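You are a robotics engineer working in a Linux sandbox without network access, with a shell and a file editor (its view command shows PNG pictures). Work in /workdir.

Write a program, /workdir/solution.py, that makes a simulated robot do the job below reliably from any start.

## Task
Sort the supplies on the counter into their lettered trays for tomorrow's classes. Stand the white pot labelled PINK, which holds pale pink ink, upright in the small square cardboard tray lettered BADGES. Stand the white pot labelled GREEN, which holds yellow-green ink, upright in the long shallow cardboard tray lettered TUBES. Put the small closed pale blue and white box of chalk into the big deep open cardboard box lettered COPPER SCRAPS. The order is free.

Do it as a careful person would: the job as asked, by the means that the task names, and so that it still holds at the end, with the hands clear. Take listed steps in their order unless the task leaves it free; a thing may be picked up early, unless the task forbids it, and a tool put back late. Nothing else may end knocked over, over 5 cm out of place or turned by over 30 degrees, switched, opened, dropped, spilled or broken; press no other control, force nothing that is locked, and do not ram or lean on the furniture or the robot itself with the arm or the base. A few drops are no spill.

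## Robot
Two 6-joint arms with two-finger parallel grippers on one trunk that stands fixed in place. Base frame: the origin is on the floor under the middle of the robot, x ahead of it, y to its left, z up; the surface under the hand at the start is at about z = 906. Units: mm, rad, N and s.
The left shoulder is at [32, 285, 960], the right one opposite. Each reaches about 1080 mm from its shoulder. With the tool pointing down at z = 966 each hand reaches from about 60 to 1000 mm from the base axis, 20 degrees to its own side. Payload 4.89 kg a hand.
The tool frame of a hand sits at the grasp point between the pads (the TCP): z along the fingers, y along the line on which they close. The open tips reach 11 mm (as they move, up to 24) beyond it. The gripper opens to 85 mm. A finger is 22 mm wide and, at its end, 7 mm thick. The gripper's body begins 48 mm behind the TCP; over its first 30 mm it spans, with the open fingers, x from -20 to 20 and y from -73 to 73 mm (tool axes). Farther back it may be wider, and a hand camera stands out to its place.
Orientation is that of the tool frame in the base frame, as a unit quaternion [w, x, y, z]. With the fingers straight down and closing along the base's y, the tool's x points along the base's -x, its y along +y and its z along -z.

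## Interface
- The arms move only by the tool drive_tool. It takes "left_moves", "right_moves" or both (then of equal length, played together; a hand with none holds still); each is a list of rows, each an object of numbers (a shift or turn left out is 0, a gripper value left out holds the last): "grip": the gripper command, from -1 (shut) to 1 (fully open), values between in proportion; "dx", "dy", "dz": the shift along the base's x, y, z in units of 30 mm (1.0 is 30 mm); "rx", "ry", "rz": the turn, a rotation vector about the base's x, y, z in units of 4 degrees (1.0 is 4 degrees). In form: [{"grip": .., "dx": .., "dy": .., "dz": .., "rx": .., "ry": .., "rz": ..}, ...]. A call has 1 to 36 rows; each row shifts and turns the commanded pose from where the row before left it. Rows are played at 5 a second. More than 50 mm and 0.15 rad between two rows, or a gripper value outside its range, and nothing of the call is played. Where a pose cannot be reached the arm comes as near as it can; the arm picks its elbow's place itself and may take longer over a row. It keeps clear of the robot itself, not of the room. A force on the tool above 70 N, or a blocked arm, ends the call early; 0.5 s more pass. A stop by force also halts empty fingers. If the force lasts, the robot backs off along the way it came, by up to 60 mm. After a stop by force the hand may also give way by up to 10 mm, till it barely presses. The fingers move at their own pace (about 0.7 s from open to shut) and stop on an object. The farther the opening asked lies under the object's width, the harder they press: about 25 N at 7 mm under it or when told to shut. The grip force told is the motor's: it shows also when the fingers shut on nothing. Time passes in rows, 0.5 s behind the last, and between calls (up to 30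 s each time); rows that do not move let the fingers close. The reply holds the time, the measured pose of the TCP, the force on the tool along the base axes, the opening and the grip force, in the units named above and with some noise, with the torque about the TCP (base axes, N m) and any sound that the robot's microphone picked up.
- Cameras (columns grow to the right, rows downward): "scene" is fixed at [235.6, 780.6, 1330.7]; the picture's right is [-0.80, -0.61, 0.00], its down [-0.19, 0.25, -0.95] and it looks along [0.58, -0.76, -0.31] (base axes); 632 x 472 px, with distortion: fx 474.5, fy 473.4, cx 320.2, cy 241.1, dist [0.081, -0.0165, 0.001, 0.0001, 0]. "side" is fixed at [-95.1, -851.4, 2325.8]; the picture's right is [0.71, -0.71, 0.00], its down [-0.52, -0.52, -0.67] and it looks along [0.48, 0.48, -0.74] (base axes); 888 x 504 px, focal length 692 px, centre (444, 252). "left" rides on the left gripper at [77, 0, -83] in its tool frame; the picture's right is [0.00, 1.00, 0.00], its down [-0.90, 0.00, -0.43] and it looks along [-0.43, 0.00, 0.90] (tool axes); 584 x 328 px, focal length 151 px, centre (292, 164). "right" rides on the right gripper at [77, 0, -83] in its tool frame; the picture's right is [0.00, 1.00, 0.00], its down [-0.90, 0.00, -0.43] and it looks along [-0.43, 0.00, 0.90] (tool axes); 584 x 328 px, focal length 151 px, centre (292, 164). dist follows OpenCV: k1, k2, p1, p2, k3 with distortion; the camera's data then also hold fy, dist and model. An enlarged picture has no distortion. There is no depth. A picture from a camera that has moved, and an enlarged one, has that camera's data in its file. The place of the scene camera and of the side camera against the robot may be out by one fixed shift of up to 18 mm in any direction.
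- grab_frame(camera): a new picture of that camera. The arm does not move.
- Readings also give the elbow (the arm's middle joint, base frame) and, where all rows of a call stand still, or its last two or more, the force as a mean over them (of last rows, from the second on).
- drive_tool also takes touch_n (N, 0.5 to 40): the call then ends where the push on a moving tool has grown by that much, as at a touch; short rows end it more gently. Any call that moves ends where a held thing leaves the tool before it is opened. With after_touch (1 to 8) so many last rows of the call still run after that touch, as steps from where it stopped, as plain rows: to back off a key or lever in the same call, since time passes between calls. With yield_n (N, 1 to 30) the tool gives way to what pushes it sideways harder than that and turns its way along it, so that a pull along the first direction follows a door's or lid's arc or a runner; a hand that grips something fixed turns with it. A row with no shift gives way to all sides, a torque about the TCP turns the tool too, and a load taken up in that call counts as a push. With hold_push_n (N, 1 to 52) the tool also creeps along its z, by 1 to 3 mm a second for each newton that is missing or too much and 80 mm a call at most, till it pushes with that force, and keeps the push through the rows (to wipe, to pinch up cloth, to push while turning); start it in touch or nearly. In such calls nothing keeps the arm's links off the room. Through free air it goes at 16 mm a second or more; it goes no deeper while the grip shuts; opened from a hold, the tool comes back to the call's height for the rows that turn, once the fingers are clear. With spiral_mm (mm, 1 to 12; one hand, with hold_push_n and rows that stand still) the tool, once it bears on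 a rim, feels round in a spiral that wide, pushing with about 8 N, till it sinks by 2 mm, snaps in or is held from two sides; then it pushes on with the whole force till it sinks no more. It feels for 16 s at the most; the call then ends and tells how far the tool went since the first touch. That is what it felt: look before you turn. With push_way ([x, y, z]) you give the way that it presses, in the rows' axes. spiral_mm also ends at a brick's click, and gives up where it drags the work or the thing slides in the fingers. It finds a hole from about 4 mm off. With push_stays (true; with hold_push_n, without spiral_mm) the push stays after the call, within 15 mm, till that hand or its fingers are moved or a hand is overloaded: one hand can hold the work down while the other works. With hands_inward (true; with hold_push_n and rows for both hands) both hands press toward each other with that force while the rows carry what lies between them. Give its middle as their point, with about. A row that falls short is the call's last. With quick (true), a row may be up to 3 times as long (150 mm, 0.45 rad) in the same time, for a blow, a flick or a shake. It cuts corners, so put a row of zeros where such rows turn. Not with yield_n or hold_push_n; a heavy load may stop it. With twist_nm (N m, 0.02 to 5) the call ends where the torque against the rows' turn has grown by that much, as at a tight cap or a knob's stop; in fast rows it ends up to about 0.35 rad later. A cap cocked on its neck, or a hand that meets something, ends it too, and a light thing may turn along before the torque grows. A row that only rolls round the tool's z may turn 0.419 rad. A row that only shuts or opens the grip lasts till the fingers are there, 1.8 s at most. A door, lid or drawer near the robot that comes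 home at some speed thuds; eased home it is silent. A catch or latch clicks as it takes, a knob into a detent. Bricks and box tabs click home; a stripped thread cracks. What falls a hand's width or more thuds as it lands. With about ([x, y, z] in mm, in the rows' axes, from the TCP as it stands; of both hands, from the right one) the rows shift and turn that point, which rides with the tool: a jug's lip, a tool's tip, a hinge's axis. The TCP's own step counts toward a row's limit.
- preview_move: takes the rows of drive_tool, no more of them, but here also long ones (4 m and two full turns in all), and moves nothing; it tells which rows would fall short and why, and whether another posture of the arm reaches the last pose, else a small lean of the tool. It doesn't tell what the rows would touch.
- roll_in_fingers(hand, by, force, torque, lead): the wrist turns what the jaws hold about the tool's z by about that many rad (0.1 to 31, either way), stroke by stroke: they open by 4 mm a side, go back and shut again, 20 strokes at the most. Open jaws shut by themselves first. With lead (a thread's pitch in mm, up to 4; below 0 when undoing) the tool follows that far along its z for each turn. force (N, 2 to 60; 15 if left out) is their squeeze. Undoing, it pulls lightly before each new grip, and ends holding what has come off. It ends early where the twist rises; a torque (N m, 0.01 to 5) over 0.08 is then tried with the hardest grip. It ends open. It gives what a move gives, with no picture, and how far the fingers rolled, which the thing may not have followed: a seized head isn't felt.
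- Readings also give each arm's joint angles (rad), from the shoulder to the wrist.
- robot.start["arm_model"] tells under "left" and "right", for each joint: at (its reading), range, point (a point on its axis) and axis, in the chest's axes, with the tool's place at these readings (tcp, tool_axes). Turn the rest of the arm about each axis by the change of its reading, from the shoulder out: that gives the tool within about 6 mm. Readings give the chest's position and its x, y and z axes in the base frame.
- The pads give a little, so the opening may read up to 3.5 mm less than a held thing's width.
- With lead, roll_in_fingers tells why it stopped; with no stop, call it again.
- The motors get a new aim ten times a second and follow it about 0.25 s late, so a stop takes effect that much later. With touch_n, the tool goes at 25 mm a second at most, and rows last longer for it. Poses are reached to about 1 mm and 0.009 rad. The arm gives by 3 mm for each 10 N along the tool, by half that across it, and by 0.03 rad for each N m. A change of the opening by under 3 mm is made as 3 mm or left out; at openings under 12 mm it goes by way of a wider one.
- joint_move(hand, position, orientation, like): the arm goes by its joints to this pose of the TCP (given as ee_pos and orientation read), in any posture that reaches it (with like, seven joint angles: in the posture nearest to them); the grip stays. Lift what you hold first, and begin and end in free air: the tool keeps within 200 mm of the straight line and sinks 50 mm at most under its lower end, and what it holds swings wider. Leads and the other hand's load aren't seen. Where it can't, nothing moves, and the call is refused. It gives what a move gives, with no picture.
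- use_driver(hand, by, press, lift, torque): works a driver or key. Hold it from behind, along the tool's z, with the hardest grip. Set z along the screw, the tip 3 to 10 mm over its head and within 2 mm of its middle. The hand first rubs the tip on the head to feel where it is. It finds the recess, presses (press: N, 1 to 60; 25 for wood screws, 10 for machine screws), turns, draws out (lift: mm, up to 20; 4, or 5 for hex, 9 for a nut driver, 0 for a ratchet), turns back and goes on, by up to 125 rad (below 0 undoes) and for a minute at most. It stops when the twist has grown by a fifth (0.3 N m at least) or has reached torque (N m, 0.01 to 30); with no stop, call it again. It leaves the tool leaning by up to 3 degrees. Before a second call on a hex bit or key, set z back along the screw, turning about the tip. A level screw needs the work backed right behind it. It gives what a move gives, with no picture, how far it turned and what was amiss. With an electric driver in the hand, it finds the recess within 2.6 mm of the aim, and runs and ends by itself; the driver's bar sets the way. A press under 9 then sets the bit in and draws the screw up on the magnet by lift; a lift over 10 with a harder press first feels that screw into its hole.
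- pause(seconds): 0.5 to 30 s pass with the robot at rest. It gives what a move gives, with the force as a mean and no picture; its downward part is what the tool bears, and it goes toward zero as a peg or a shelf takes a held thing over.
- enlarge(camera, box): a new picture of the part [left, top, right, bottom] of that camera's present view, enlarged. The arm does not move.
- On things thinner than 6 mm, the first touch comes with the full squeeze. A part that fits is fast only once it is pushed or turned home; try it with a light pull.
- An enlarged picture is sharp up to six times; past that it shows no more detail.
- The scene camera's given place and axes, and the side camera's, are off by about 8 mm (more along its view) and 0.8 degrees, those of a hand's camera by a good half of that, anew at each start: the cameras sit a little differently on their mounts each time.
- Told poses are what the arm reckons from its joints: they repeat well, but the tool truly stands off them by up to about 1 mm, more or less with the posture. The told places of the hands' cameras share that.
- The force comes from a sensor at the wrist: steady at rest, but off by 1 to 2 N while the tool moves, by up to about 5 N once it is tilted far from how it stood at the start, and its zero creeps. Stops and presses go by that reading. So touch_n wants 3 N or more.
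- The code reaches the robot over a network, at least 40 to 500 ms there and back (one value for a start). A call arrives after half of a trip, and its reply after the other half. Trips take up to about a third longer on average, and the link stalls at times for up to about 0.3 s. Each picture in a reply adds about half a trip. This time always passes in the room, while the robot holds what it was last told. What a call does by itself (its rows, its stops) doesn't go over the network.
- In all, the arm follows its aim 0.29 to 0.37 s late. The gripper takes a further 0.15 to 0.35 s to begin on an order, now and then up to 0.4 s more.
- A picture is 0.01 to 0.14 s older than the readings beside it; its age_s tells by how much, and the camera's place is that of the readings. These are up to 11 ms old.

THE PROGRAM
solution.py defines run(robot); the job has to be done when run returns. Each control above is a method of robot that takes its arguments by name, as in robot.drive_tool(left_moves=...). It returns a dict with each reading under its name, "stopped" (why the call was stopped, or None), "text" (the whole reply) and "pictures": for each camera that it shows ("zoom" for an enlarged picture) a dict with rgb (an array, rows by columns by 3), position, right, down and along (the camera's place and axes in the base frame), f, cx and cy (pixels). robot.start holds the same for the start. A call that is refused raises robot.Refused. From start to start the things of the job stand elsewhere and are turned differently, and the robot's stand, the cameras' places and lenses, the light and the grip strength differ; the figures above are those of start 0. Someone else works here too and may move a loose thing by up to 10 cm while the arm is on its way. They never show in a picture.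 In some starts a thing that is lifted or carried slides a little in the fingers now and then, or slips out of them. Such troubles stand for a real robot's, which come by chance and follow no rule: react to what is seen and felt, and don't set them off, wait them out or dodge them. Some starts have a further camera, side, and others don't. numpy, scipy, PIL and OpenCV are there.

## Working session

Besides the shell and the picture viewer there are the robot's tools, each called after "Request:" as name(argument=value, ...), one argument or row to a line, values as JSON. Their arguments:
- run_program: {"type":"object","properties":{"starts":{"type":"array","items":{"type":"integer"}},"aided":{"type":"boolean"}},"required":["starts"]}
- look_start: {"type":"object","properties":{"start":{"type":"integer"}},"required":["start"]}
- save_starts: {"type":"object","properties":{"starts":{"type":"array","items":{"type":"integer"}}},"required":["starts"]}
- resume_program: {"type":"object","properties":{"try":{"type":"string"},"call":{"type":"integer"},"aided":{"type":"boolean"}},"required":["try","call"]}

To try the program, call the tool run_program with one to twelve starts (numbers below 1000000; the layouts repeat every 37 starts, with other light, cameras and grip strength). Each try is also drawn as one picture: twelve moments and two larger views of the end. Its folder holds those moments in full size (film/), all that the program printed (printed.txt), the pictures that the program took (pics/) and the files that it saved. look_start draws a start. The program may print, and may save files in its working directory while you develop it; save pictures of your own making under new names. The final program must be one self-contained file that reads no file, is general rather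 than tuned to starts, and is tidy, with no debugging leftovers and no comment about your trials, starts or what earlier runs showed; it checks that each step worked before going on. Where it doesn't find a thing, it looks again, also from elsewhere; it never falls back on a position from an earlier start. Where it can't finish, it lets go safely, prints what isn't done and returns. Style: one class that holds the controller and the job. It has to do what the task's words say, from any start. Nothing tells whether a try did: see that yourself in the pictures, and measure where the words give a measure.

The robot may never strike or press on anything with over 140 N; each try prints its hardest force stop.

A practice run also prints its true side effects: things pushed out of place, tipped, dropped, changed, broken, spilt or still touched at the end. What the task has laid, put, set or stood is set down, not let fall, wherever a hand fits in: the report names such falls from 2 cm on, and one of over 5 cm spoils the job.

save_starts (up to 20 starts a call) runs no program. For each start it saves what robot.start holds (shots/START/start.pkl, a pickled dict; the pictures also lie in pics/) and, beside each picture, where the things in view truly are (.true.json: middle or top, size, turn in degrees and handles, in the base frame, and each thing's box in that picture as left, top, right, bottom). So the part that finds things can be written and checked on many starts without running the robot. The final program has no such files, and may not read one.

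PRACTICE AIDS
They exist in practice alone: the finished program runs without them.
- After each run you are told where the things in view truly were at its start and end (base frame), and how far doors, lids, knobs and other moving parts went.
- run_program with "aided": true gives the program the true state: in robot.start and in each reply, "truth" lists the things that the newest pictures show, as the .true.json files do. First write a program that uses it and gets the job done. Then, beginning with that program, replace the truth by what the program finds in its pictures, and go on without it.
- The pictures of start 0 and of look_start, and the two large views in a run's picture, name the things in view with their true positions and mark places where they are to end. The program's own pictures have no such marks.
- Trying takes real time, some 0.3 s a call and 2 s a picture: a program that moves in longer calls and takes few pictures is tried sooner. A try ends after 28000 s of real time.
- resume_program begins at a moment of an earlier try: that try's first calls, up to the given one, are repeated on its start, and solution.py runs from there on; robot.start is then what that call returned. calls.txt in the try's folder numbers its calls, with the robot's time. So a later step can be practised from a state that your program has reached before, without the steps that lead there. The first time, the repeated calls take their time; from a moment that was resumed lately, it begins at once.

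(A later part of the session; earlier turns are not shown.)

```bash
cd /workdir && sed -n 420,1000p dev/core.py
```

```text
        colour = (hits.sum() + 5 * expected) / (len(hits) + 5)
        seen = sum(fit.seen for _, fit in fits)
        match = sum(fit.seen * fit.match for _, fit in fits) / (seen + (0 if expected else 0.12))
        state = np.average([np.r_[fit.xy, fit.top, fit.yaw] for _, fit in fits], 0,
                           [fit.detail + 1e-30 for _, fit in fits])
        return changed(guess, xy=state[:2], top=state[2], yaw=state[3], seen=seen, score=match * min(1, colour / 0.4))

    def find(self, views, name, within=np.inf):
        """The best place for the named thing in the views, no farther than that from where it was."""
        known = self.things.get(name)
        sizes = [SIZES[name]] + [CHALK_ON_END] * (name == CHALK and self.tries[CHALK] > 0)
        guesses = [known] if known else []
        for view, size in itertools.product(views, sizes):
            for guess in self.guesses(view, SimpleNamespace(name=name, size=size)):
                if not known or np.linalg.norm(guess.xy - known.xy) < within:
                    guesses.append(guess)
        found = [self.confirm(views, changed(guess, top=self.resting_top(guess)), guess is known) for guess in guesses]
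        best = max(found, key=lambda thing: thing.score)
        return changed(best, top=self.resting_top(best))

    def survey(self, first):
        """Looks over the counter with both hands, from one place after another till all is found."""
        missing = list(SIZES)
        for k in range(len(LOOKOUTS)):
            self.travel(LOOKOUTS[(first + k) % len(LOOKOUTS)])
            views = [self.look(hand, box) for hand in HANDS for box in (None, COUNTER_ZOOM)]
            for name in list(missing):
                thing = self.find(views, name)
                if thing.score > (0.38 if name == JAR else 0.55):
                    self.things[name] = thing
                    missing.remove(name)
            if not missing:
                return
        for name in missing:
            if name in JOB:
                self.things.pop(name, None)

    def watch(self, view, names):
        """Brings the places of things up to date from one close view; gives those it saw well."""
        found = []
        for name in names:
            if name in self.things:
                thing = self.find([view], name, within=140)
                if thing.score > (0.5 if name == JAR else 0.62) and thing.seen > 0.4:
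                    self.things[name] = thing
                    found.append(name)
        return found

    # Planning

    def arm_balls(self, hand, poses):
        """Balls round wrist and forearm, the reach to spare and the wrist's winding, for each pose."""
        axes, base = tool_axes(poses), self.base[hand]
        inward = WRIST_SIDE if hand == "right" else -WRIST_SIDE
        wrist = poses[:, :3] - TOOL * axes[:, :, 2]
        out = (wrist - base)[:, :2] @ [1, 1j]
        heading = np.angle(out) - np.arcsin(np.clip(inward / np.abs(out), -1, 1))
        across = at_height(turned(np.array([0.0, 1.0]), heading), 0.0)
        link = unit(np.cross(axes[:, :, 2], across))
        bend = wrist - WRIST_LINK * link
        cuff = bend - inward * across
        span, chord = np.linalg.norm(cuff - base, axis=1, keepdims=True), unit(cuff - base)
        along = (span ** 2 + UPPER_ARM ** 2 - FOREARM ** 2) / (2 * span)
        elbow = base + along * chord + np.sqrt(np.maximum(UPPER_ARM ** 2 - along ** 2, 0)) * np.cross(chord, across)
        roll = np.arctan2(-(axes[:, :, 1] * link).sum(1), -(axes[:, :, 0] * link).sum(1))
        wound = poses[:, 3] - heading
        centres = [wrist - 15 * axes[:, :, 2], bend, *np.linspace(cuff, elbow, 8)[:6]]
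        return (np.stack(centres, 1), np.repeat([55.0, 42.0], [3, 5]),
                UPPER_ARM + FOREARM - span[:, 0], np.abs(wound + wrapped(roll - wound)))

    @staticmethod
    def hand_balls(poses, opening):
        """Balls round the gripper, its camera and its fingers, for each pose."""
        tip, half = tip_reach(opening), opening / 2
        balls = [(0, 0, z, 40) for z in (-88, -120, -160, -200)] + [(83, 0, -96, 24), (55, 0, -110, 14)]
        for x, y in itertools.product((-1, 1), repeat=2):
            balls += [(6 * x, (half + 3) * y, tip - 5, 6), (5 * x, (half + 6) * y, tip - 18, 8),
                      (5 * x, (half + 7) * y, tip - 32, 8), (6 * x, (half + 19) * y, tip - 52, 12),
                      (6 * x, (34 + 2 * half / 3) * y, tip / 2 - 71, 12), (6 * x, (48 + half / 3) * y, -90, 13)]
        balls = np.array(balls, float)
        return poses[:, None, :3] + balls[:, :3] @ tool_axes(poses).transpose(0, 2, 1), balls[:, 3]

    def pose_cost(self, hand, poses, opening, handled=None):
        """Grows as a pose nears the room, a thing other than the handled one or the arm's limits."""
        arm, arm_radii, spare, wound = self.arm_balls(hand, poses)
        tool, tool_radii = self.hand_balls(poses, opening)
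        centres, radii = np.concatenate([arm, tool], 1), np.r_[arm_radii, tool_radii]
        gaps = [centres[..., 2] - COUNTER]
        gaps += [np.linalg.norm(np.maximum(corner - centres, 0), axis=-1) for corner in OVERHANGS]
        for thing in self.things.values():
            if thing.name != handled:
                beside = outside(thing, centres[..., :2])
                if thing.name in TRAYS:
                    beside = np.maximum(beside, -beside - CARD)
                gaps.append(np.hypot(np.maximum(beside, 0), np.maximum(centres[..., 2] - thing.top, 0)))
        gap = (np.min(gaps, 0) - radii).min(1)
        strains = np.maximum([(30 - gap) / 7, (30 - spare) / 12, (wound - 2.75) / 0.08], 0)
        return (strains ** 2).sum(0) + BLOCKED * ((gap < 0) | (spare < 3) | (wound > 2.95))

    def route(self, start, goal, opening, bulge, load=None):
        """Poses from over start to over goal, bowed by bulge and raised to clear all that lies between."""
        share = np.linspace(0, 1, 50)
        poses = start + np.outer(share, goal - start)
        poses[:, :3] += np.outer(np.sin(np.pi * share), bulge)
        centres, radii = self.hand_balls(poses, opening)
        if load:
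            foot = load.xy + turned(outline(load, 15)[0], load.yaw) - start[:2]
            foot = poses[:, None, :3] + at_height(turned(foot, poses[:, 3:4] - start[3]), load.top - load.size[2] - start[2])
            centres, radii = np.concatenate([centres, foot], 1), np.r_[radii, np.zeros(foot.shape[1])]
        ground = np.full(centres.shape[:2], COUNTER)
        for thing in self.things.values():
            if not (load and thing.name == load.name):
                ground = np.maximum(ground, thing.top * (outside(thing, centres[..., :2]) < radii + 25))
        lift = np.maximum(ground + 22 + radii - centres[..., 2], 0).max(1)
        way = np.r_[0, np.cumsum(np.linalg.norm(np.diff(poses * [1, 1, 0, 100, 100, 0], axis=0), axis=1))]
        poses[:, 2] += (lift - 1.5 * np.abs(way[:, None] - way)).max(1)
        return poses

    @staticmethod
    def holds(item):
        """Ways to hold an item: the TCP's offset from the middle of its foot, and the tool's lean."""
        if item.name in POTS:
            for pitch, side in itertools.product(np.radians([-20, -28, -36, -44]), (-1, 1)):
                offset = [13 * np.tan(pitch) - 24 * np.sin(pitch), -44 * side,
                          item.size[2] - 26 + 24 * np.cos(pitch) - 11 * np.sin(pitch)]
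                yield SimpleNamespace(offset=np.array(offset), lean=(pitch, 0.06 * side), opening=POT_OPEN,
                                      cost=3 * pitch ** 2)
        else:
            for pitch, shift in itertools.product(np.radians([-36, -28, -18, 18, 28, 36]), (0, -14, 14, -28, 28)):
                offset = [3 * np.sin(pitch) + shift, 0, item.size[2] - 13]
                yield SimpleNamespace(offset=np.array(offset), lean=(pitch, 0), opening=OPEN,
                                      cost=3 * pitch ** 2 + 2 * (pitch > 0) + (shift / 9) ** 2)

    @staticmethod
    def hold_poses(hold, xy, floor, yaws):
        """Poses of the tool that has, in that hold, an item standing at xy on the floor."""
        places = at_height(xy + turned(hold.offset[:2], yaws), floor + hold.offset[2])
        return np.column_stack([places, yaws, np.tile(hold.lean, (len(yaws), 1))])

    def placings(self, hand, item, hold):
        """Poses that stand the held item in its tray, and their costs."""
        tray = self.things[JOB[item.name]]
        room = np.divide(tray.size[:2], 2) - CARD - item.size[1] / 2 - 12
        yaws = np.arange(-4, 4, 0.15)
        yaws = yaws[np.cos(yaws) * np.sign(hold.lean[0]) > 0.4]
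        grid = np.array(list(itertools.product(np.linspace(-1, 1, 7), np.linspace(-1, 1, 5), yaws)))
        spots, yaws = tray.xy + turned(grid[:, :2] * room, tray.yaw), grid[:, 2]
        margin = -outside(tray, spots[:, None] + turned(outline(item, 15)[0], yaws[:, None])).max(1) - CARD
        poses = self.hold_poses(hold, spots, COUNTER + FLOORS[tray.name], yaws)
        costs = (np.maximum(40 - margin, 0) / 10) ** 2 + (5 if item.name == CHALK else 0.3) * (grid[:, :2] ** 2).sum(1)
        poses, costs = poses[margin > 8], costs[margin > 8]
        for lift in (0, tray.size[2] + 20):
            costs += self.pose_cost(hand, poses + lift * UP, hold.opening, item.name)
        return poses, costs

    def carry_route(self, plan, start, goal, load):
        """The cost and the poses of the best way for a load: low, and round things rather than over them."""
        options = []
        for bend in (0, -0.2, 0.2, -0.4, 0.4):
            bulge = np.r_[bend * turned(goal[:2] - start[:2], np.pi / 2), 0]
            path = self.route(start, goal, plan.hold.opening, bulge, load)
            strain = self.pose_cost(plan.hand, path, plan.hold.opening, load.name).max()
            options.append((strain + (path[:, 2].mean() - goal[2]) / 8 + 2 * abs(bend), path))
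        return min(options, key=lambda option: option[0])

    def plan(self, item, hands=HANDS):
        """The best hand, hold, grasp and placing for an item, or None if there is none."""
        yaws = np.arange(-4, 4, 0.1) if item.name in POTS else wrapped(item.yaw, np.pi) + np.pi * np.arange(-1, 2)
        starts = []
        for hand, hold in itertools.product(hands, self.holds(item)):
            poses = self.hold_poses(hold, item.xy, item.top - item.size[2], yaws)
            costs = sum(self.pose_cost(hand, poses + lift * UP, hold.opening, item.name) for lift in (0, HOVER))
            costs += hold.cost + 0.1 * np.abs(yaws - self.pose[hand][3]) + 1 - np.sign(hold.lean[0]) * np.cos(yaws)
            if costs.min() < BLOCKED:
                starts.append((hand, hold, poses, costs))
        plans, cheapest = [], BLOCKED
        for hand, hold, poses, costs in sorted(starts, key=lambda start: start[3].min()):
            if costs.min() < cheapest:
                places, place_costs = self.placings(hand, item, hold)
                total = costs[:, None] + place_costs + 0.5 * (yaws[:, None] - places[:, 3]) ** 2
                i, j = np.unravel_index(total.argmin(), total.shape)
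                plan = SimpleNamespace(item=item, hand=hand, hold=hold, grasp=poses[i], place=places[j])
                plan.cost = total[i, j] + self.carry_route(plan, plan.grasp, plan.place, item)[0]
                if plan.cost < BLOCKED:
                    plans.append(plan)
                    cheapest = min(cheapest, total[i, j])
        return min(plans, key=lambda plan: plan.cost, default=None)

    # The job

    def line_up(self, plan):
        """Hovers over the item, following it, till a new view finds it where the last did."""
        hand, name = plan.hand, plan.item.name
        self.grip(hand, plan.hold.opening)
        for _ in range(6):
            if not self.travel({hand: plan.grasp + HOVER * UP}) or name not in self.watch(self.look(hand), SIZES):
                return None
            item = self.things[name]
            shift, turn = np.linalg.norm(item.xy - plan.item.xy), wrapped(item.yaw - plan.item.yaw, np.pi)
            grasp = self.hold_poses(plan.hold, item.xy, item.top - item.size[2], plan.grasp[3:4] + turn)
            if shift > 12 or abs(turn) > 0.1 or self.pose_cost(hand, grasp, plan.hold.opening, name)[0] >= BLOCKED:
                plan = self.plan(item, (hand,))
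                if not plan:
                    return None
            else:
                plan = changed(plan, item=item, grasp=grasp[0])
                if shift < 3 and abs(turn) < 0.03:
                    return plan
        return None

    def load_seen(self, plan, view):
        """The item as the view shows it between the fingers, or None if it isn't there."""
        pose, offset = self.pose[plan.hand], plan.hold.offset
        expected = changed(plan.item, xy=pose[:2] - turned(offset[:2], pose[3]), yaw=pose[3],
                           top=pose[2] - offset[2] + plan.item.size[2])
        load = self.confirm([view], expected, expected=True)
        return (load if load.score > 0.5 else None), expected

    def holding(self, plan):
        least = 1.5 if plan.item.name in POTS else 70
        return self.state[plan.hand + "_opening"] > least and self.state[plan.hand + "_grasp_force"] > 3

    def pick_up(self, plan):
        """Lowers the fingers round the item and closes them; tells whether they hold it."""
        hand = plan.hand
        self.move({hand: plan.grasp + 35 * UP}, step=10)
        if not self.move({hand: plan.grasp}, step=4, touch_n=4):
            return False
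        if not self.load_seen(plan, self.look(hand))[0] and self.tries[plan.item.name] < 2:
            return False
        if plan.item.name in POTS:
            return self.grip(hand, 0) < 14 and self.holding(plan)
        for opening in (75, 70):
            self.grip(hand, opening)
            if self.state[hand + "_grasp_force"] > 8:
                break
        return self.holding(plan)

    def carry(self, plan, goal, load):
        """Carries the load to over the goal; tells whether it is still held."""
        path = self.carry_route(plan, self.pose[plan.hand], goal, load)[1]
        self.move({plan.hand: path}, step=20, turn=0.1)
        return self.holding(plan)

    def lower(self, plan, goal):
        """Lowers the load till it touches; tells whether that was at the height of the goal."""
        hand = plan.hand
        if self.move({hand: goal + 12 * UP}, step=5, touch_n=4):
            self.move({hand: goal - 12 * UP}, step=2.5, touch_n=3)
        return self.holding(plan) and self.pose[hand][2] < goal[2] + 24

    def deliver(self, plan):
        """Stands the held item in its tray, or back where it came from if that can't be done."""
        hand, name, place, load = plan.hand, plan.item.name, plan.place, plan.item
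        if not self.carry(plan, place, load):
            return
        for _ in range(3):
            view = self.look(hand)
            seen, expected = self.load_seen(plan, view)
            self.things[name] = load = seen or expected
            self.watch(view, [other for other in SIZES if other != name])
            offset = np.r_[turned(self.pose[hand][:2] - load.xy, -self.pose[hand][3]), plan.hold.offset[2]]
            places, costs = self.placings(hand, plan.item, changed(plan.hold, offset=offset))
            costs += (((places - self.pose[hand]) * [0.02, 0.02, 0, 2, 0, 0]) ** 2).sum(1)
            if costs.min() >= BLOCKED:
                break
            place = places[costs.argmin()]
            if self.carry(plan, place, load) and self.lower(plan, place):
                self.things[name] = changed(load, xy=place[:2] - turned(offset[:2], place[3]), yaw=place[3])
                return
            if not self.holding(plan):
                return
            self.rise(hand, 25)
        if self.carry(plan, plan.grasp, self.load_seen(plan, self.look(hand))[1]):
            self.lower(plan, plan.grasp)

    def transfer(self, plan):
        """One try at an item, which ends with the hand empty and above it."""
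        hand, name = plan.hand, plan.item.name
        self.travel({other: PARK[other] for other in HANDS if other != hand})
        plan = self.line_up(plan)
        if plan:
            if self.pick_up(plan):
                self.deliver(plan)
            self.grip(hand, plan.hold.opening)
            self.rise(hand, HOVER)
            self.things[name].top = self.resting_top(self.things[name])
        self.tries[name] += 1

    def in_place(self, name):
        item, tray = self.things.get(name), self.things.get(JOB[name])
        return bool(item and tray and outside(tray, item.xy) < -35)

    def sort(self):
        self.calibrate()
        failures = 0
        self.survey(failures)
        while True:
            plans = [self.plan(self.things[name]) for name, tray in JOB.items()
                     if name in self.things and tray in self.things and not self.in_place(name) and self.tries[name] < 6]
            plans = [plan for plan in plans if plan]
            if not plans:
                return
            plan = min(plans, key=lambda plan: plan.cost + 5 * self.tries[plan.item.name])
            self.transfer(plan)
            self.survey(0)

    def work(self):
        try:
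            self.sort()
        except self.robot.Refused as refusal:
            print("The robot refused a call:", refusal)
        left = [name for name in JOB if not self.in_place(name)]
        for name in left:
            print(f"Not done: the {name} was not seen standing in the {JOB[name]}.")
        if not left:
            print("Done: both pots and the chalk box are in their trays.")


def run(robot):
    Sorter(robot).work()
```

```bash
cd /workdir && cat dev/logged.py dev/rec.py dev/mont.py dev/dettest.py dev/summ.py dev/plantest.py
```

```text
import pickle,contextlib,time,traceback
class Tap:
    def __init__(t,robot,s): t.r=robot;t.s=s;t.start=robot.start;t.Refused=robot.Refused
    def __getattr__(t,k): return getattr(t.r,k)
    def pic(t,r,camera,box):
        s=t.s;s.truth(r);p=dict(list(r['pictures'].values())[0]);p['rgb']=cv2.imencode('.png',p['rgb'])[1]
        tag=[f.name for f in traceback.extract_stack() if f.name not in('look','pic','enlarge','grab_frame','<listcomp>')][-1]
        s.rec.append(dict(tag=tag+' '+s.cur,hand=camera,box=box,pic=p,pose=s.pose[camera].copy(),opening=s.state[camera+'_opening'],truth=dict(s.T),things=dict(s.things),mount=s.mount[camera].copy(),tone=s.glass_tone.get(camera,0)))
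        if tag!='calibrate' and not box: print('  pic',len(s.rec)-1,tag,camera)
        return r
    def enlarge(t,camera,box): return t.pic(t.r.enlarge(camera=camera,box=box),camera,box)
    def grab_frame(t,camera): return t.pic(t.r.grab_frame(camera=camera),camera,None)
class Logged(Sorter):
    def __init__(s,robot):
        s.rec=[];s.T={};s.quiet=True;s.cur=''
        super().__init__(Tap(robot,s));s.quiet=False
    def truth(s,reply):
        for t in reply.get('truth') or []:
            n={'badge box':BADGES,'tube box':TUBES,'small cardboard box':SCRAPS}.get(t['name'],t['name'])
            c=np.array(t.get('centre',t.get('top')))
            if n=='mixing pot':
                P=[u for u in reply['truth'] if u['name']=='mixing pot']
                n=POTS[P.index(t)] if len(P)==2 else min(POTS,key=lambda k:np.linalg.norm(s.T[k].xy-c[:2]))
            if n in SIZES:
                new=SimpleNamespace(name=n,xy=c[:2],yaw=np.radians(t['yaw']),size=SIZES[n],top=t['foot_top_z'][1] if 'centre' in t else 906.+SIZES[n][2],tilt=t.get('tilt',0),z=c[2])
                old=s.T.get(n)
                if old and (np.linalg.norm(old.xy-new.xy)>2 or abs(old.top-new.top)>1.5):
                    h=min(HANDS,key=lambda h:np.linalg.norm(s.pose[h][:3]-c))
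                    print('      ~',n,c,t['yaw'],'tilt',new.tilt,'rel',np.r_[turned(c[:2]-s.pose[h][:2],-s.pose[h][3]),c[2]-s.pose[h][2]].round(0))
                s.T[n]=new
    def read(s,r):
        old=dict(s.pose);o=s.state
        super().read(r)
        for h in HANDS:
            if not s.quiet and (np.abs(old[h]-s.pose[h]).max()>0.6 or abs(o[h+'_opening']-r[h+'_opening'])>1):
                print(r['time'],h[0],s.pose[h][:3].round(0),s.pose[h][3:].round(2),'Fz',r[h+'_ft_force'][2],'o',r[h+'_opening'],r[h+'_grasp_force'])
        x=[('touch' if 'as much as was asked' in l else l[:200]) for l in r['text'].split('\n') if not l.startswith(('left_','right_','time','chest','left joints','right joints'))]
        if x: print('   !!',x)
        s.truth(r)
    def err(s,f):
        t=s.T.get(f.name)
        return '' if not t else 'err %s %.1f'%((f.xy-t.xy).round(1),0 if f.name in ROUND else np.degrees(wrapped(f.yaw-t.yaw,np.pi/(1+(f.name==BADGES)))))
    def find(s,views,name,**k):
        f=super().find(views,name,**k)
        if f.seen: print('    find',len(views),name,f.xy.round(0),'%.0f h%d score %.2f seen %.2f'%(np.degrees(f.yaw),f.size[2],f.score,f.seen),s.err(f))
        return f
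    def confirm(s,views,guess,expected=False):
        f=super().confirm(views,guess,expected)
        if traceback.extract_stack(limit=2)[0].name not in('find','<listcomp>'): print('    held',f.name,'d',(f.xy-guess.xy).round(1),'dz %.1f score %.2f seen %.2f'%(f.top-guess.top,f.score,f.seen),s.err(f))
        return f
    def plan(s,item,*a):
        p=super().plan(item,*a)
        print('  plan',item.name,p and (p.hand,p.hold.offset.round(0),p.grasp[3:5].round(2),p.place[:4].round(1),round(p.cost)))
        return p
    def transfer(s,plan):
        s.cur=plan.item.name;print('TRANSFER',s.cur);super().transfer(plan)
    def calibrate(s):
        super().calibrate();print('mount',{h:m.round(3) for h,m in s.mount.items()},s.glass_tone)
def run(robot):
    with open('log.txt','w') as f, contextlib.redirect_stdout(f):
        np.set_printoptions(suppress=True,linewidth=200,precision=3)
        s=Logged(robot)
        try: s.work()
        finally: pickle.dump(s.rec,open('rec.pkl','wb'))
    print(s.tries,open('log.txt').read().split('\n')[-2])
import pickle,cv2,numpy as np,glob
def load(d):
    R=pickle.load(open(d+'/rec.pkl','rb'))
    for r in R: r['pic']['rgb']=cv2.imdecode(r['pic']['rgb'],1)
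    return R
if __name__=='__main__':
    import sys
    from mont import mont
    R=load(sys.argv[1]);R=[r for r in R if not r['tag'].startswith(('survey1','survey2'))]
    mont([r['pic']['rgb'][...,::-1] for r in R],'dev/m1.png',4,0.8,[r['tag']+' '+r['hand'] for r in R])
import sys,cv2,numpy as np
def mont(files,out,cols=3,scale=1.0,labels=None):
    ims=[cv2.imread(f) if isinstance(f,str) else f for f in files]
    ims=[cv2.resize(i,None,fx=scale,fy=scale,interpolation=cv2.INTER_AREA if scale<1 else cv2.INTER_CUBIC) if scale!=1 else i for i in ims]
    h=max(i.shape[0] for i in ims);w=max(i.shape[1] for i in ims)
    rows=(len(ims)+cols-1)//cols
    M=np.zeros((rows*h,cols*w,3),np.uint8)
    for k,i in enumerate(ims):
        r,c=divmod(k,cols);M[r*h:r*h+i.shape[0],c*w:c*w+i.shape[1]]=i
        lab=labels[k] if labels else (files[k] if isinstance(files[k],str) else str(k))
        cv2.putText(M,lab[-40:],(c*w+3,r*h+14),0,0.45,(0,255,255),1)
    cv2.imwrite(out,M)
if __name__=='__main__':
    mont(sys.argv[4:],sys.argv[1],int(sys.argv[2]),float(sys.argv[3]))
from core import *
from rec import load
import glob,pickle,time,sys
from multiprocessing import Pool
cv2.setNumThreads(1)
RN={'pink pot':PINK,'green pot':GREEN}
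def mk(s=0):
    st=pickle.load(open('shots/0/start.pkl','rb'));return Sorter(SimpleNamespace(start=st))
def view(e,r):
    h=r['hand'];e.pose[h]=r['pose'];e.state[h+'_opening']=r['opening']
    e.robot.grab_frame=lambda camera:{'pictures':{h:r['pic']}}
    return e.look(h)
def one(d):
    R=load(d);e=mk();out=[]
    for r in R: r['truth']={RN.get(n,n):changed(t,name=RN.get(n,n),top=float(t.top)) for n,t in r['truth'].items()}
    for h in HANDS:
        e.mount[h]=e.mount_error([view(e,r) for r in R if r['hand']==h and (r['tag']=='survey0.2' or r['tag']=='hover chalk box' and r['box'])][:2])
        v=view(e,[r for r in R if r['hand']==h][0]);t=sample(v.tone,project(v,at_height(MAP[30:180:3,60:300:3],COUNTER)));e.glass_tone[h]=np.median(t[(t[...,0]>3.8)&(t[...,1]<.4)],axis=0)
    def rep(f,T): return '%s %.2f/%.0f'%(f.name[:3],f.score,np.linalg.norm(f.xy-T[f.name].xy)) if f.name in T else '-'
    for tag in sorted({r['tag'] for r in R if r['tag'].startswith('survey') and r['tag'].endswith('.0')}):
        rr=[r for r in R if r['tag']==tag]
        if tag not in('survey0.0',R[-1]['tag']):continue
        V=[view(e,r) for r in rr];T=rr[0]['truth'];e.things={} if tag=='survey0.0' else dict(T);row=[];t0=time.time()
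        for n in SIZES:
            f=e.find(V,n);row.append(rep(f,T))
            if f.score>.38:e.things[n]=f
        out.append(' '.join([d[9:],tag,*row,'%.0fs'%(time.time()-t0)]))
    for r in R:
        if r['tag'].startswith('over'):
            n=r['tag'][5:];n=RN.get(n,n);e.things=dict(r['truth']);v=view(e,r)
            f=e.confirm([v],r['truth'][n],True);g=e.find([v],JOB[n],within=140);out[-1]+=' | '+rep(f,r['truth'])+' '+rep(g,r['truth'])+' s%.2f'%g.seen
    return out
if __name__=='__main__':
    with Pool(2) as p: print('\n'.join(sum(p.map(one,sorted(glob.glob('runs/004_*'))),[])))
import pickle,json,glob,sys
for s in sorted(int(p.split('/')[1]) for p in glob.glob('shots/*')):
    d=pickle.load(open(f'shots/{s}/start.pkl','rb'))
    print('==',s,'L',d['left_ee_pos'],d['left_orientation'],'R',d['right_ee_pos'],d['right_orientation'],'chest',d['chest position'],{c:(p['rgb'].shape[:2],p['f']) for c,p in d['pictures'].items()})
    print('   scene',d['pictures']['scene']['position'],d['pictures']['scene']['along'],'side',d['pictures'].get('side',{}).get('position'))
    seen=[]
    for f in glob.glob(f'shots/{s}/pics/*.true.json'):
        for t in json.load(open(f))['things']:
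            t.pop('box',None)
            if t not in seen: seen.append(t)
    for t in seen: print('   ',t['name'],t.get('centre'),t.get('top'),t['size'],t['yaw'],t.get('foot_top_z'))
import sys,pickle,json,glob,time,numpy as np
sys.path.insert(0,'/workdir')
import solution as S
np.set_printoptions(suppress=True,linewidth=200)
for s in sorted(int(p.split('/')[1]) for p in glob.glob('shots/*')):
    d=pickle.load(open(f'shots/{s}/start.pkl','rb'))
    T=json.load(open(f'shots/{s}/pics/000_side.true.json'))['things']
    jar=[t for t in T if t['name']=='pigment jar'][0]['centre']
    T.append(dict(name='small cardboard box',top=[jar[0]+245,jar[1]+59,910],yaw=180))
    d['truth']=T
    a=S.Aided(S.SimpleNamespace(start=d));a.things=dict(a.T)
    if s==0:
        for h in S.HANDS: print(a.arm_balls(h,a.pose[h][None])[0][0,:3],d['arm_model'][h]['point'][4:])
    out=[]
    for n in S.JOB:
        t=time.time();p=a.plan(a.things[n])
        out.append('NONE' if p is None else '%s %3.0f s%2d yaw %5.2f>%5.2f c%5.1f h%3.0f'%(p.hand[0],np.degrees(p.pitch),p.side,p.grasp[3],p.place[3],p.cost,p.path[:,2].max()-p.grasp[2]))
    print(s,' | '.join(out),'%.1fs'%(time.time()-t))
```

```bash
cd /workdir && cat dev/core.py dev/logged.py > solution.py && python3 -c "import solution" && echo ok
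```

```text
ok
```

Request:
run_program(
  starts=[4,6,7],
  aided=true,
)

```text
start 4: the program ran to its end; ended at 191 s after 76 calls; force stops 0; side effects: none; picture: runs/005_start4/film.png
truly, at the start (base frame, mm): mixing pot middle [775.0, -147.0, 946.0], turned 160.0 degrees; badge box top [886.0, 99.0, 910.0], turned -2.0 degrees; mixing pot middle [690.0, -428.0, 946.0], turned -173.0 degrees; tube box top [1063.0, -322.0, 910.0], turned 95.0 degrees; chalk box middle [658.0, 17.0, 943.0], turned -147.0 degrees; pigment jar middle [705.0, 261.0, 953.0], turned 180.0 degrees; badge box middle [886.0, 99.0, 926.0], turned -2.0 degrees
truly, at the end (base frame, mm): mixing pot middle [887.0, 99.0, 950.0], turned -177.0 degrees; badge box top [886.0, 99.0, 910.0], turned -2.0 degrees; mixing pot middle [1066.0, -326.0, 950.0], turned -161.0 degrees; tube box top [1063.0, -322.0, 910.0], turned 95.0 degrees; chalk box middle [950.0, 317.0, 952.0], turned -151.0 degrees; pigment jar middle [705.0, 261.0, 953.0], turned 180.0 degrees; badge box middle [886.0, 99.0, 926.0], turned -2.0 degrees
{'PINK pot': 1, 'GREEN pot': 1, 'chalk box': 1} Done: both pots and the chalk box are in their trays.

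start 6: the program ran to its end; ended at 219 s after 75 calls; force stops 0; side effects: none; picture: runs/005_start6/film.png
truly, at the start (base frame, mm): mixing pot middle [805.0, -19.0, 946.0], turned -84.0 degrees; badge box top [972.0, 10.0, 910.0], turned 31.0 degrees; mixing pot middle [759.0, -213.0, 946.0], turned -94.0 degrees; tube box top [984.0, -346.0, 910.0], turned 107.0 degrees; chalk box middle [665.0, 143.0, 943.0], turned -60.0 degrees; small cardboard box top [950.0, 320.0, 910.0], turned 180.0 degrees; pigment jar middle [705.0, 261.0, 953.0], turned 180.0 degrees
truly, at the end (base frame, mm): mixing pot middle [972.0, 10.0, 950.0], turned -90.0 degrees; badge box top [972.0, 10.0, 910.0], turned 31.0 degrees; mixing pot middle [982.0, -349.0, 950.0], turned -96.0 degrees; tube box top [984.0, -346.0, 910.0], turned 107.0 degrees; chalk box middle [950.0, 317.0, 952.0], turned -152.0 degrees; small cardboard box top [950.0, 320.0, 910.0], turned 180.0 degrees; pigment jar middle [705.0, 261.0, 953.0], turned 180.0 degrees
truly, parts that move: eleventh small brayer roller turns from 0 (shut) to 360 (open) degrees: -0 at the start, -0 to -0 on the way, -0 at the end
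{'PINK pot': 1, 'GREEN pot': 1, 'chalk box': 1} Done: both pots and the chalk box are in their trays.

start 7: the program ran to its end; ended at 202 s after 73 calls; force stops 0; side effects: none; picture: runs/005_start7/film.png
truly, at the start (base frame, mm): mixing pot middle [689.0, -141.0, 946.0], turned -23.0 degrees; badge box top [912.0, 29.0, 910.0], turned 48.0 degrees; mixing pot middle [771.0, -301.0, 946.0], turned -133.0 degrees; tube box top [1033.0, -283.0, 910.0], turned -135.0 degrees; chalk box middle [650.0, -3.0, 943.0], turned -170.0 degrees; pigment jar middle [705.0, 261.0, 953.0], turned -180.0 degrees
truly, at the end (base frame, mm): mixing pot middle [910.0, 27.0, 950.0], turned -41.0 degrees; badge box top [912.0, 29.0, 910.0], turned 48.0 degrees; mixing pot middle [1015.0, -301.0, 950.0], turned -141.0 degrees; tube box top [1033.0, -283.0, 910.0], turned -135.0 degrees; chalk box middle [975.0, 287.0, 951.0], turned -151.0 degrees; small cardboard box top [950.0, 320.0, 910.0], turned 180.0 degrees; pigment jar middle [705.0, 261.0, 953.0], turned -180.0 degrees
truly, parts that move: eleventh small brayer roller turns from 0 (shut) to 360 (open) degrees: -0 at the start, -0 to -0 on the way, -0 at the end
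{'PINK pot': 1, 'GREEN pot': 1, 'chalk box': 1} Done: both pots and the chalk box are in their trays.
```

```bash
cd /workdir && cat runs/005_start7/log.txt | cut -c1-170
```

```text
2.4 l [ 630.  169. 1260.] [0.   0.05 0.  ] Fz -0.2 o 85.3 0.0
2.4 r [ 630. -270. 1260.] [0.   0.05 0.  ] Fz 0.0 o 85.3 0.1
5.8 l [ 630.  171. 1260.] [-0.   0.8 -0. ] Fz -1.1 o 85.3 0.0
5.8 r [ 630. -271. 1260.] [ 0.   0.8 -0. ] Fz -0.1 o 85.3 0.0
8.6 l [ 630.  170. 1260.] [0.   0.45 0.  ] Fz -1.0 o 85.3 0.1
8.6 r [ 630. -269. 1260.] [-0.    0.45 -0.  ] Fz 0.1 o 85.3 0.1
mount {'left': array([-2.273,  4.148, -3.322,  0.001]), 'right': array([ 2.381, -0.27 ,  4.09 ,  0.001])} {'left': array([ 5.156, -0.067,  0.013], dtype=float32), 'right'
  pic 6 survey left
  pic 8 survey right
    find 4 GREEN pot [ 771. -300.] -0 h80 score 0.75 seen 3.00 err [0.1 0.5] 0.0
    find 4 PINK pot [ 690. -140.] 0 h80 score 0.72 seen 3.60 err [0.9 1.1] 0.0
    find 4 chalk box [650.  -3.] 10 h75 score 0.86 seen 2.97 err [0.  0.3] 0.3
    find 4 pigment jar [703. 261.] 0 h95 score 0.57 seen 3.00 err [-1.9 -0.3] 0.0
    find 4 COPPER SCRAPS box [952. 321.] 0 h125 score 0.74 seen 3.12 err [1.7 0.9] 0.3
    find 4 TUBES tray [1033. -283.] 44 h50 score 0.71 seen 3.53 err [0.1 0.2] -0.6
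    find 4 BADGES tray [912.  30.] 48 h40 score 0.78 seen 4.00 err [-0.3  0.7] 0.2
  plan PINK pot ('right', array([ 4., 44., 80.]), array([ 2.9 , -0.49]), array([903.4, -13.7, 990.4,   3. ]), 9)
  plan GREEN pot ('right', array([ 4., 44., 80.]), array([ 2.7 , -0.49]), array([ 985.9, -338.6,  990.4,    2.6]), 8)
  plan chalk box ('left', array([-2.,  0., 62.]), array([-2.96, -0.63]), array([953.2, 321.8, 977. ,  -2.7]), 14)
TRANSFER GREEN pot
25.7 l [ 480.  480. 1199.] [-0.   0.3 -0. ] Fz 0.0 o 85.3 0.1
28.0 r [ 631. -270. 1260.] [-0.    0.45 -0.  ] Fz -0.3 o 36.4 0.2
35.1 r [ 749. -339. 1034.] [ 2.7  -0.49 -0.06] Fz 0.5 o 36.4 0.2
  pic 10 line_up right
    find 1 GREEN pot [ 772. -301.] -0 h80 score 0.92 seen 0.74 err [ 0.9 -0.4] 0.0
    find 1 TUBES tray [1036. -286.] 45 h50 score 0.85 seen 0.65 err [ 2.5 -2.8] -0.3
    find 1 BADGES tray [913.  29.] 48 h40 score 0.89 seen 0.66 err [1.1 0.4] 0.3
39.1 r [ 749. -340. 1022.] [ 2.7  -0.48 -0.06] Fz 0.2 o 36.4 0.1
42.2 r [ 749. -339.  987.] [ 2.7  -0.49 -0.06] Fz 0.2 o 36.4 0.1
  pic 11 pick_up right
    held GREEN pot d [-0.1  0.3] dz -1.7 score 0.91 seen 0.70 err [0.8 0.4] 0.0
44.8 r [ 749. -339.  987.] [ 2.7  -0.49 -0.06] Fz 0.1 o 6.4 41.4
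50.0 r [ 986. -340. 1059.] [ 2.61 -0.49 -0.06] Fz -2.9 o 6.4 41.5
      ~ GREEN pot [1013. -305. 1017.] -141.0 tilt 0 rel [ -5. -44. -42.]
  pic 12 deliver right
    held GREEN pot d [ 1.  -0.7] dz 0.2 score 0.94 seen 0.54 err [0.3 0. ] 0.0
    find 1 TUBES tray [1035. -281.] 44 h50 score 0.86 seen 0.66 err [1.8 1.7] -0.6
54.9 r [ 986. -336. 1058.] [ 2.6  -0.48 -0.06] Fz -2.8 o 6.4 42.2
      ~ GREEN pot [1014. -301. 1017.] -141.0 tilt 1 rel [ -6. -44. -41.]
58.6 r [ 987. -336. 1002.] [ 2.6  -0.49 -0.06] Fz -2.8 o 6.4 41.0
      ~ GREEN pot [1015. -301.  961.] -141.0 tilt 0 rel [ -6. -44. -41.]
61.0 r [ 987. -337.  991.] [ 2.6  -0.49 -0.06] Fz -1.4 o 6.4 41.5
   !! ['touch']
      ~ GREEN pot [1015. -301.  950.] -141.0 tilt 0 rel [ -6. -45. -41.]
62.9 r [ 987. -337.  991.] [ 2.6  -0.49 -0.06] Fz -0.2 o 36.0 0.1
64.8 r [ 987. -337. 1039.] [ 2.6  -0.49 -0.06] Fz -0.7 o 36.0 0.1
71.8 l [ 630.  170. 1260.] [-0.    0.45  0.01] Fz -1.5 o 85.3 0.1
71.8 r [ 630. -270. 1260.] [-0.    0.45  0.  ] Fz -0.1 o 36.0 0.0
  pic 13 survey left
  pic 15 survey right
    find 4 GREEN pot [1015. -301.] 149 h80 score 0.75 seen 3.71 err [0.4 0.1] 0.0
    find 4 PINK pot [ 690. -140.] -0 h80 score 0.76 seen 3.61 err [1.4 1. ] 0.0
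    find 4 chalk box [650.  -3.] 10 h75 score 0.89 seen 3.01 err [0.1 0.5] 0.3
    find 4 pigment jar [703. 261.] -0 h95 score 0.60 seen 3.00 err [-2.1 -0. ] 0.0
    find 4 COPPER SCRAPS box [952. 321.] 0 h125 score 0.76 seen 3.12 err [1.9 1.2] 0.4
    find 4 TUBES tray [1034. -283.] 45 h50 score 0.77 seen 2.92 err [1.2 0. ] -0.3
    find 4 BADGES tray [911.  30.] 49 h40 score 0.80 seen 4.00 err [-0.5  0.8] 0.6
  plan PINK pot ('left', array([  4., -44.,  80.]), array([-2.6 , -0.49]), array([898.8,  72.2, 990.4,  -3. ]), 9)
  plan chalk box ('left', array([-2.,  0., 62.]), array([-2.96, -0.63]), array([953.5, 322. , 977. ,  -2.7]), 14)
TRANSFER PINK pot
87.2 r [ 480. -480. 1199.] [ 0.   0.3 -0. ] Fz 0.2 o 36.0 0.0
89.3 l [ 630.  170. 1261.] [-0.    0.45  0.01] Fz -1.3 o 36.4 0.2
96.2 l [ 663. -105. 1034.] [-2.59 -0.49  0.06] Fz -0.3 o 36.4 0.0
  pic 17 line_up left
    find 1 GREEN pot [1014. -301.] 149 h80 score 0.84 seen 0.46 err [-1.2  0.5] 0.0
    find 1 PINK pot [ 689. -142.] -0 h80 score 0.94 seen 0.72 err [ 0.2 -0.7] 0.0
    find 1 chalk box [648.  -4.] 10 h75 score 0.82 seen 0.76 err [-1.6 -0.8] 0.4
    find 1 pigment jar [701. 258.] -0 h95 score 0.63 seen 0.32 err [-3.7 -2.7] 0.0
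    find 1 TUBES tray [1036. -280.] 45 h50 score 0.87 seen 0.44 err [3.2 3.3] 0.5
    find 1 BADGES tray [910.  28.] 49 h40 score 0.74 seen 0.50 err [-2.  -0.5] 0.8
100.4 l [ 663. -106. 1021.] [-2.6  -0.49  0.06] Fz -0.8 o 36.4 0.1
103.5 l [ 664. -107.  986.] [-2.59 -0.49  0.06] Fz -0.7 o 36.4 0.1
  pic 18 pick_up left
    held PINK pot d [-1.3  0.8] dz 0.3 score 0.84 seen 0.66 err [-0.2 -0.4] 0.0
106.1 l [ 664. -107.  986.] [-2.59 -0.49  0.06] Fz 0.0 o 5.6 40.6
111.2 l [ 899.   72. 1048.] [-2.95 -0.49  0.06] Fz -2.9 o 5.6 40.2
      ~ PINK pot [ 912.   31. 1008.] -41.0 tilt 0 rel [ -5.  43. -40.]
  pic 19 deliver left
    held PINK pot d [0.5 1.8] dz -0.3 score 0.97 seen 0.52 err [-0.   0.3] 0.0
    find 1 GREEN pot [1016. -302.] 149 h80 score 0.70 seen 0.52 err [ 1.3 -1.4] 0.0
    find 1 pigment jar [813. 303.] 0 h95 score 0.08 seen 0.46 err [108.   42.4] 0.0
    find 1 COPPER SCRAPS box [955. 319.] -1 h125 score 0.65 seen 0.35 err [ 5.  -0.8] -1.0
    find 1 TUBES tray [1036. -286.] 45 h50 score 0.77 seen 0.79 err [ 2.6 -2.7] 0.1
    find 1 BADGES tray [910.  29.] 48 h40 score 0.99 seen 0.36 err [-1.6 -0.2] 0.5
116.0 l [ 897.   70. 1048.] [-2.95 -0.49  0.06] Fz -2.5 o 5.6 40.8
      ~ PINK pot [ 911.   28. 1009.] -41.0 tilt 0 rel [ -6.  44. -39.]
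119.4 l [ 897.   69. 1002.] [-2.95 -0.49  0.06] Fz -3.2 o 5.6 41.0
      ~ PINK pot [910.  28. 963.] -41.0 tilt 0 rel [ -5.  43. -39.]
121.9 l [897.  69. 990.] [-2.95 -0.49  0.06] Fz -2.4 o 5.6 40.4
   !! ['touch']
      ~ PINK pot [910.  27. 950.] -41.0 tilt 0 rel [ -5.  43. -40.]
124.0 l [897.  69. 990.] [-2.95 -0.49  0.06] Fz -0.7 o 36.0 0.1
126.0 l [ 897.   69. 1039.] [-2.95 -0.49  0.06] Fz -0.5 o 36.0 0.1
133.5 l [ 630.  170. 1259.] [-0.    0.45 -0.  ] Fz 0.1 o 36.0 0.1
133.5 r [ 630. -270. 1260.] [-0.    0.45  0.  ] Fz 0.2 o 36.0 0.0
  pic 20 survey left
  pic 22 survey right
    find 4 GREEN pot [1015. -301.] 149 h80 score 0.77 seen 3.70 err [-0.2 -0.1] 0.0
    find 4 PINK pot [910.  28.] -169 h80 score 0.74 seen 3.90 err [0.3 1.3] 0.0
    find 4 chalk box [650.  -3.] 10 h75 score 0.89 seen 2.97 err [0.2 0.3] 0.4
    find 4 pigment jar [703. 261.] -0 h95 score 0.62 seen 3.00 err [-2.1 -0.2] 0.0
    find 4 COPPER SCRAPS box [952. 321.] 1 h125 score 0.75 seen 3.02 err [1.9 0.9] 0.5
    find 4 TUBES tray [1035. -283.] 45 h50 score 0.77 seen 3.35 err [1.9 0.1] -0.2
    find 4 BADGES tray [914.  30.] 49 h40 score 0.71 seen 3.52 err [2.1 0.9] 0.7
  plan chalk box ('left', array([-2.,  0., 62.]), array([-2.96, -0.63]), array([953.4, 321.7, 977. ,  -2.7]), 14)
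TRANSFER chalk box
148.1 r [ 480. -480. 1200.] [0.  0.3 0. ] Fz -0.2 o 36.0 0.1
150.4 l [ 630.  170. 1259.] [-0.    0.45 -0.  ] Fz -0.2 o 85.3 0.1
158.1 l [ 652.   -2. 1016.] [-2.96 -0.63  0.  ] Fz -0.1 o 85.3 0.1
  pic 24 line_up left
    find 1 PINK pot [906.  27.] -169 h80 score 0.80 seen 0.47 err [-4.3  0.2] 0.0
    find 1 chalk box [649.  -3.] 10 h75 score 0.99 seen 0.68 err [-1.  -0.2] 0.3
    find 1 pigment jar [703. 260.] -0 h95 score 0.70 seen 1.00 err [-1.8 -0.6] 0.0
    find 1 COPPER SCRAPS box [846. 237.] 90 h125 score 0.10 seen 0.27 err [-104.1  -83.3] 89.6
    find 1 TUBES tray [1034. -282.] 46 h50 score 0.92 seen 0.29 err [1.1 1.2] 0.5
    find 1 BADGES tray [915.  30.] 49 h40 score 0.66 seen 0.74 err [2.7 0.8] 0.7
162.3 l [ 651.   -3. 1004.] [-2.96 -0.63  0.  ] Fz -0.2 o 85.3 0.1
165.5 l [651.  -3. 968.] [-2.97 -0.63 -0.  ] Fz 0.0 o 85.3 0.0
  pic 25 pick_up left
    held chalk box d [-0.6  0.1] dz -0.9 score 0.99 seen 0.42 err [-1.4 -0.3] 0.3
168.2 l [651.  -3. 968.] [-2.97 -0.63  0.  ] Fz 2.3 o 78.4 21.1
174.9 l [ 953.  321. 1114.] [-2.65 -0.63 -0.  ] Fz -3.1 o 78.0 20.9
      ~ chalk box [ 952.  321. 1090.] -151.0 tilt 0 rel [  1.  -0. -24.]
  pic 26 deliver left
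    held chalk box d [0.1 0.6] dz -1.9 score 0.97 seen 0.39 err [-0.4 -0.2] -0.3
    find 1 COPPER SCRAPS box [973. 289.] 90 h125 score 0.64 seen 0.53 err [ 23.3 -31.2] -89.8
179.9 l [ 975.  289. 1118.] [-2.65 -0.63 -0.  ] Fz -3.1 o 78.0 21.2
      ~ chalk box [ 974.  289. 1093.] -152.0 tilt 0 rel [  1.  -0. -24.]
186.5 l [975. 288. 990.] [-2.64 -0.63  0.  ] Fz -3.1 o 78.0 21.2
      ~ chalk box [974. 289. 965.] -151.0 tilt 0 rel [  1.  -1. -25.]
189.1 l [975. 289. 977.] [-2.65 -0.63 -0.  ] Fz -2.2 o 78.4 21.4
   !! ['touch']
      ~ chalk box [974. 289. 952.] -151.0 tilt 0 rel [  1.  -0. -25.]
190.9 l [975. 289. 977.] [-2.65 -0.63 -0.  ] Fz -0.8 o 85.3 0.9
192.8 l [ 975.  289. 1025.] [-2.65 -0.63 -0.  ] Fz -1.6 o 85.3 0.0
200.1 l [ 629.  170. 1260.] [0.   0.45 0.  ] Fz 0.0 o 85.3 0.0
200.1 r [ 630. -270. 1260.] [-0.    0.45 -0.  ] Fz -0.7 o 36.0 0.2
  pic 27 survey left
  pic 29 survey right
    find 4 GREEN pot [1015. -301.] 149 h80 score 0.76 seen 3.74 err [ 0.2 -0.1] 0.0
    find 4 PINK pot [911.  28.] -169 h80 score 0.78 seen 3.78 err [0.5 0.9] 0.0
    find 4 chalk box [972. 286.] -150 h75 score 0.60 seen 2.58 err [-3.  -0.9] 1.2
    find 4 pigment jar [703. 261.] -0 h95 score 0.62 seen 3.00 err [-2.  -0.3] 0.0
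    find 4 COPPER SCRAPS box [952. 321.] 0 h125 score 0.76 seen 3.11 err [1.6 0.6] 0.5
    find 4 TUBES tray [1034. -283.] 45 h50 score 0.78 seen 3.10 err [1.3 0.1] -0.4
    find 4 BADGES tray [914.  30.] 49 h40 score 0.75 seen 3.38 err [2.  1.1] 0.7
Done: both pots and the chalk box are in their trays.
```

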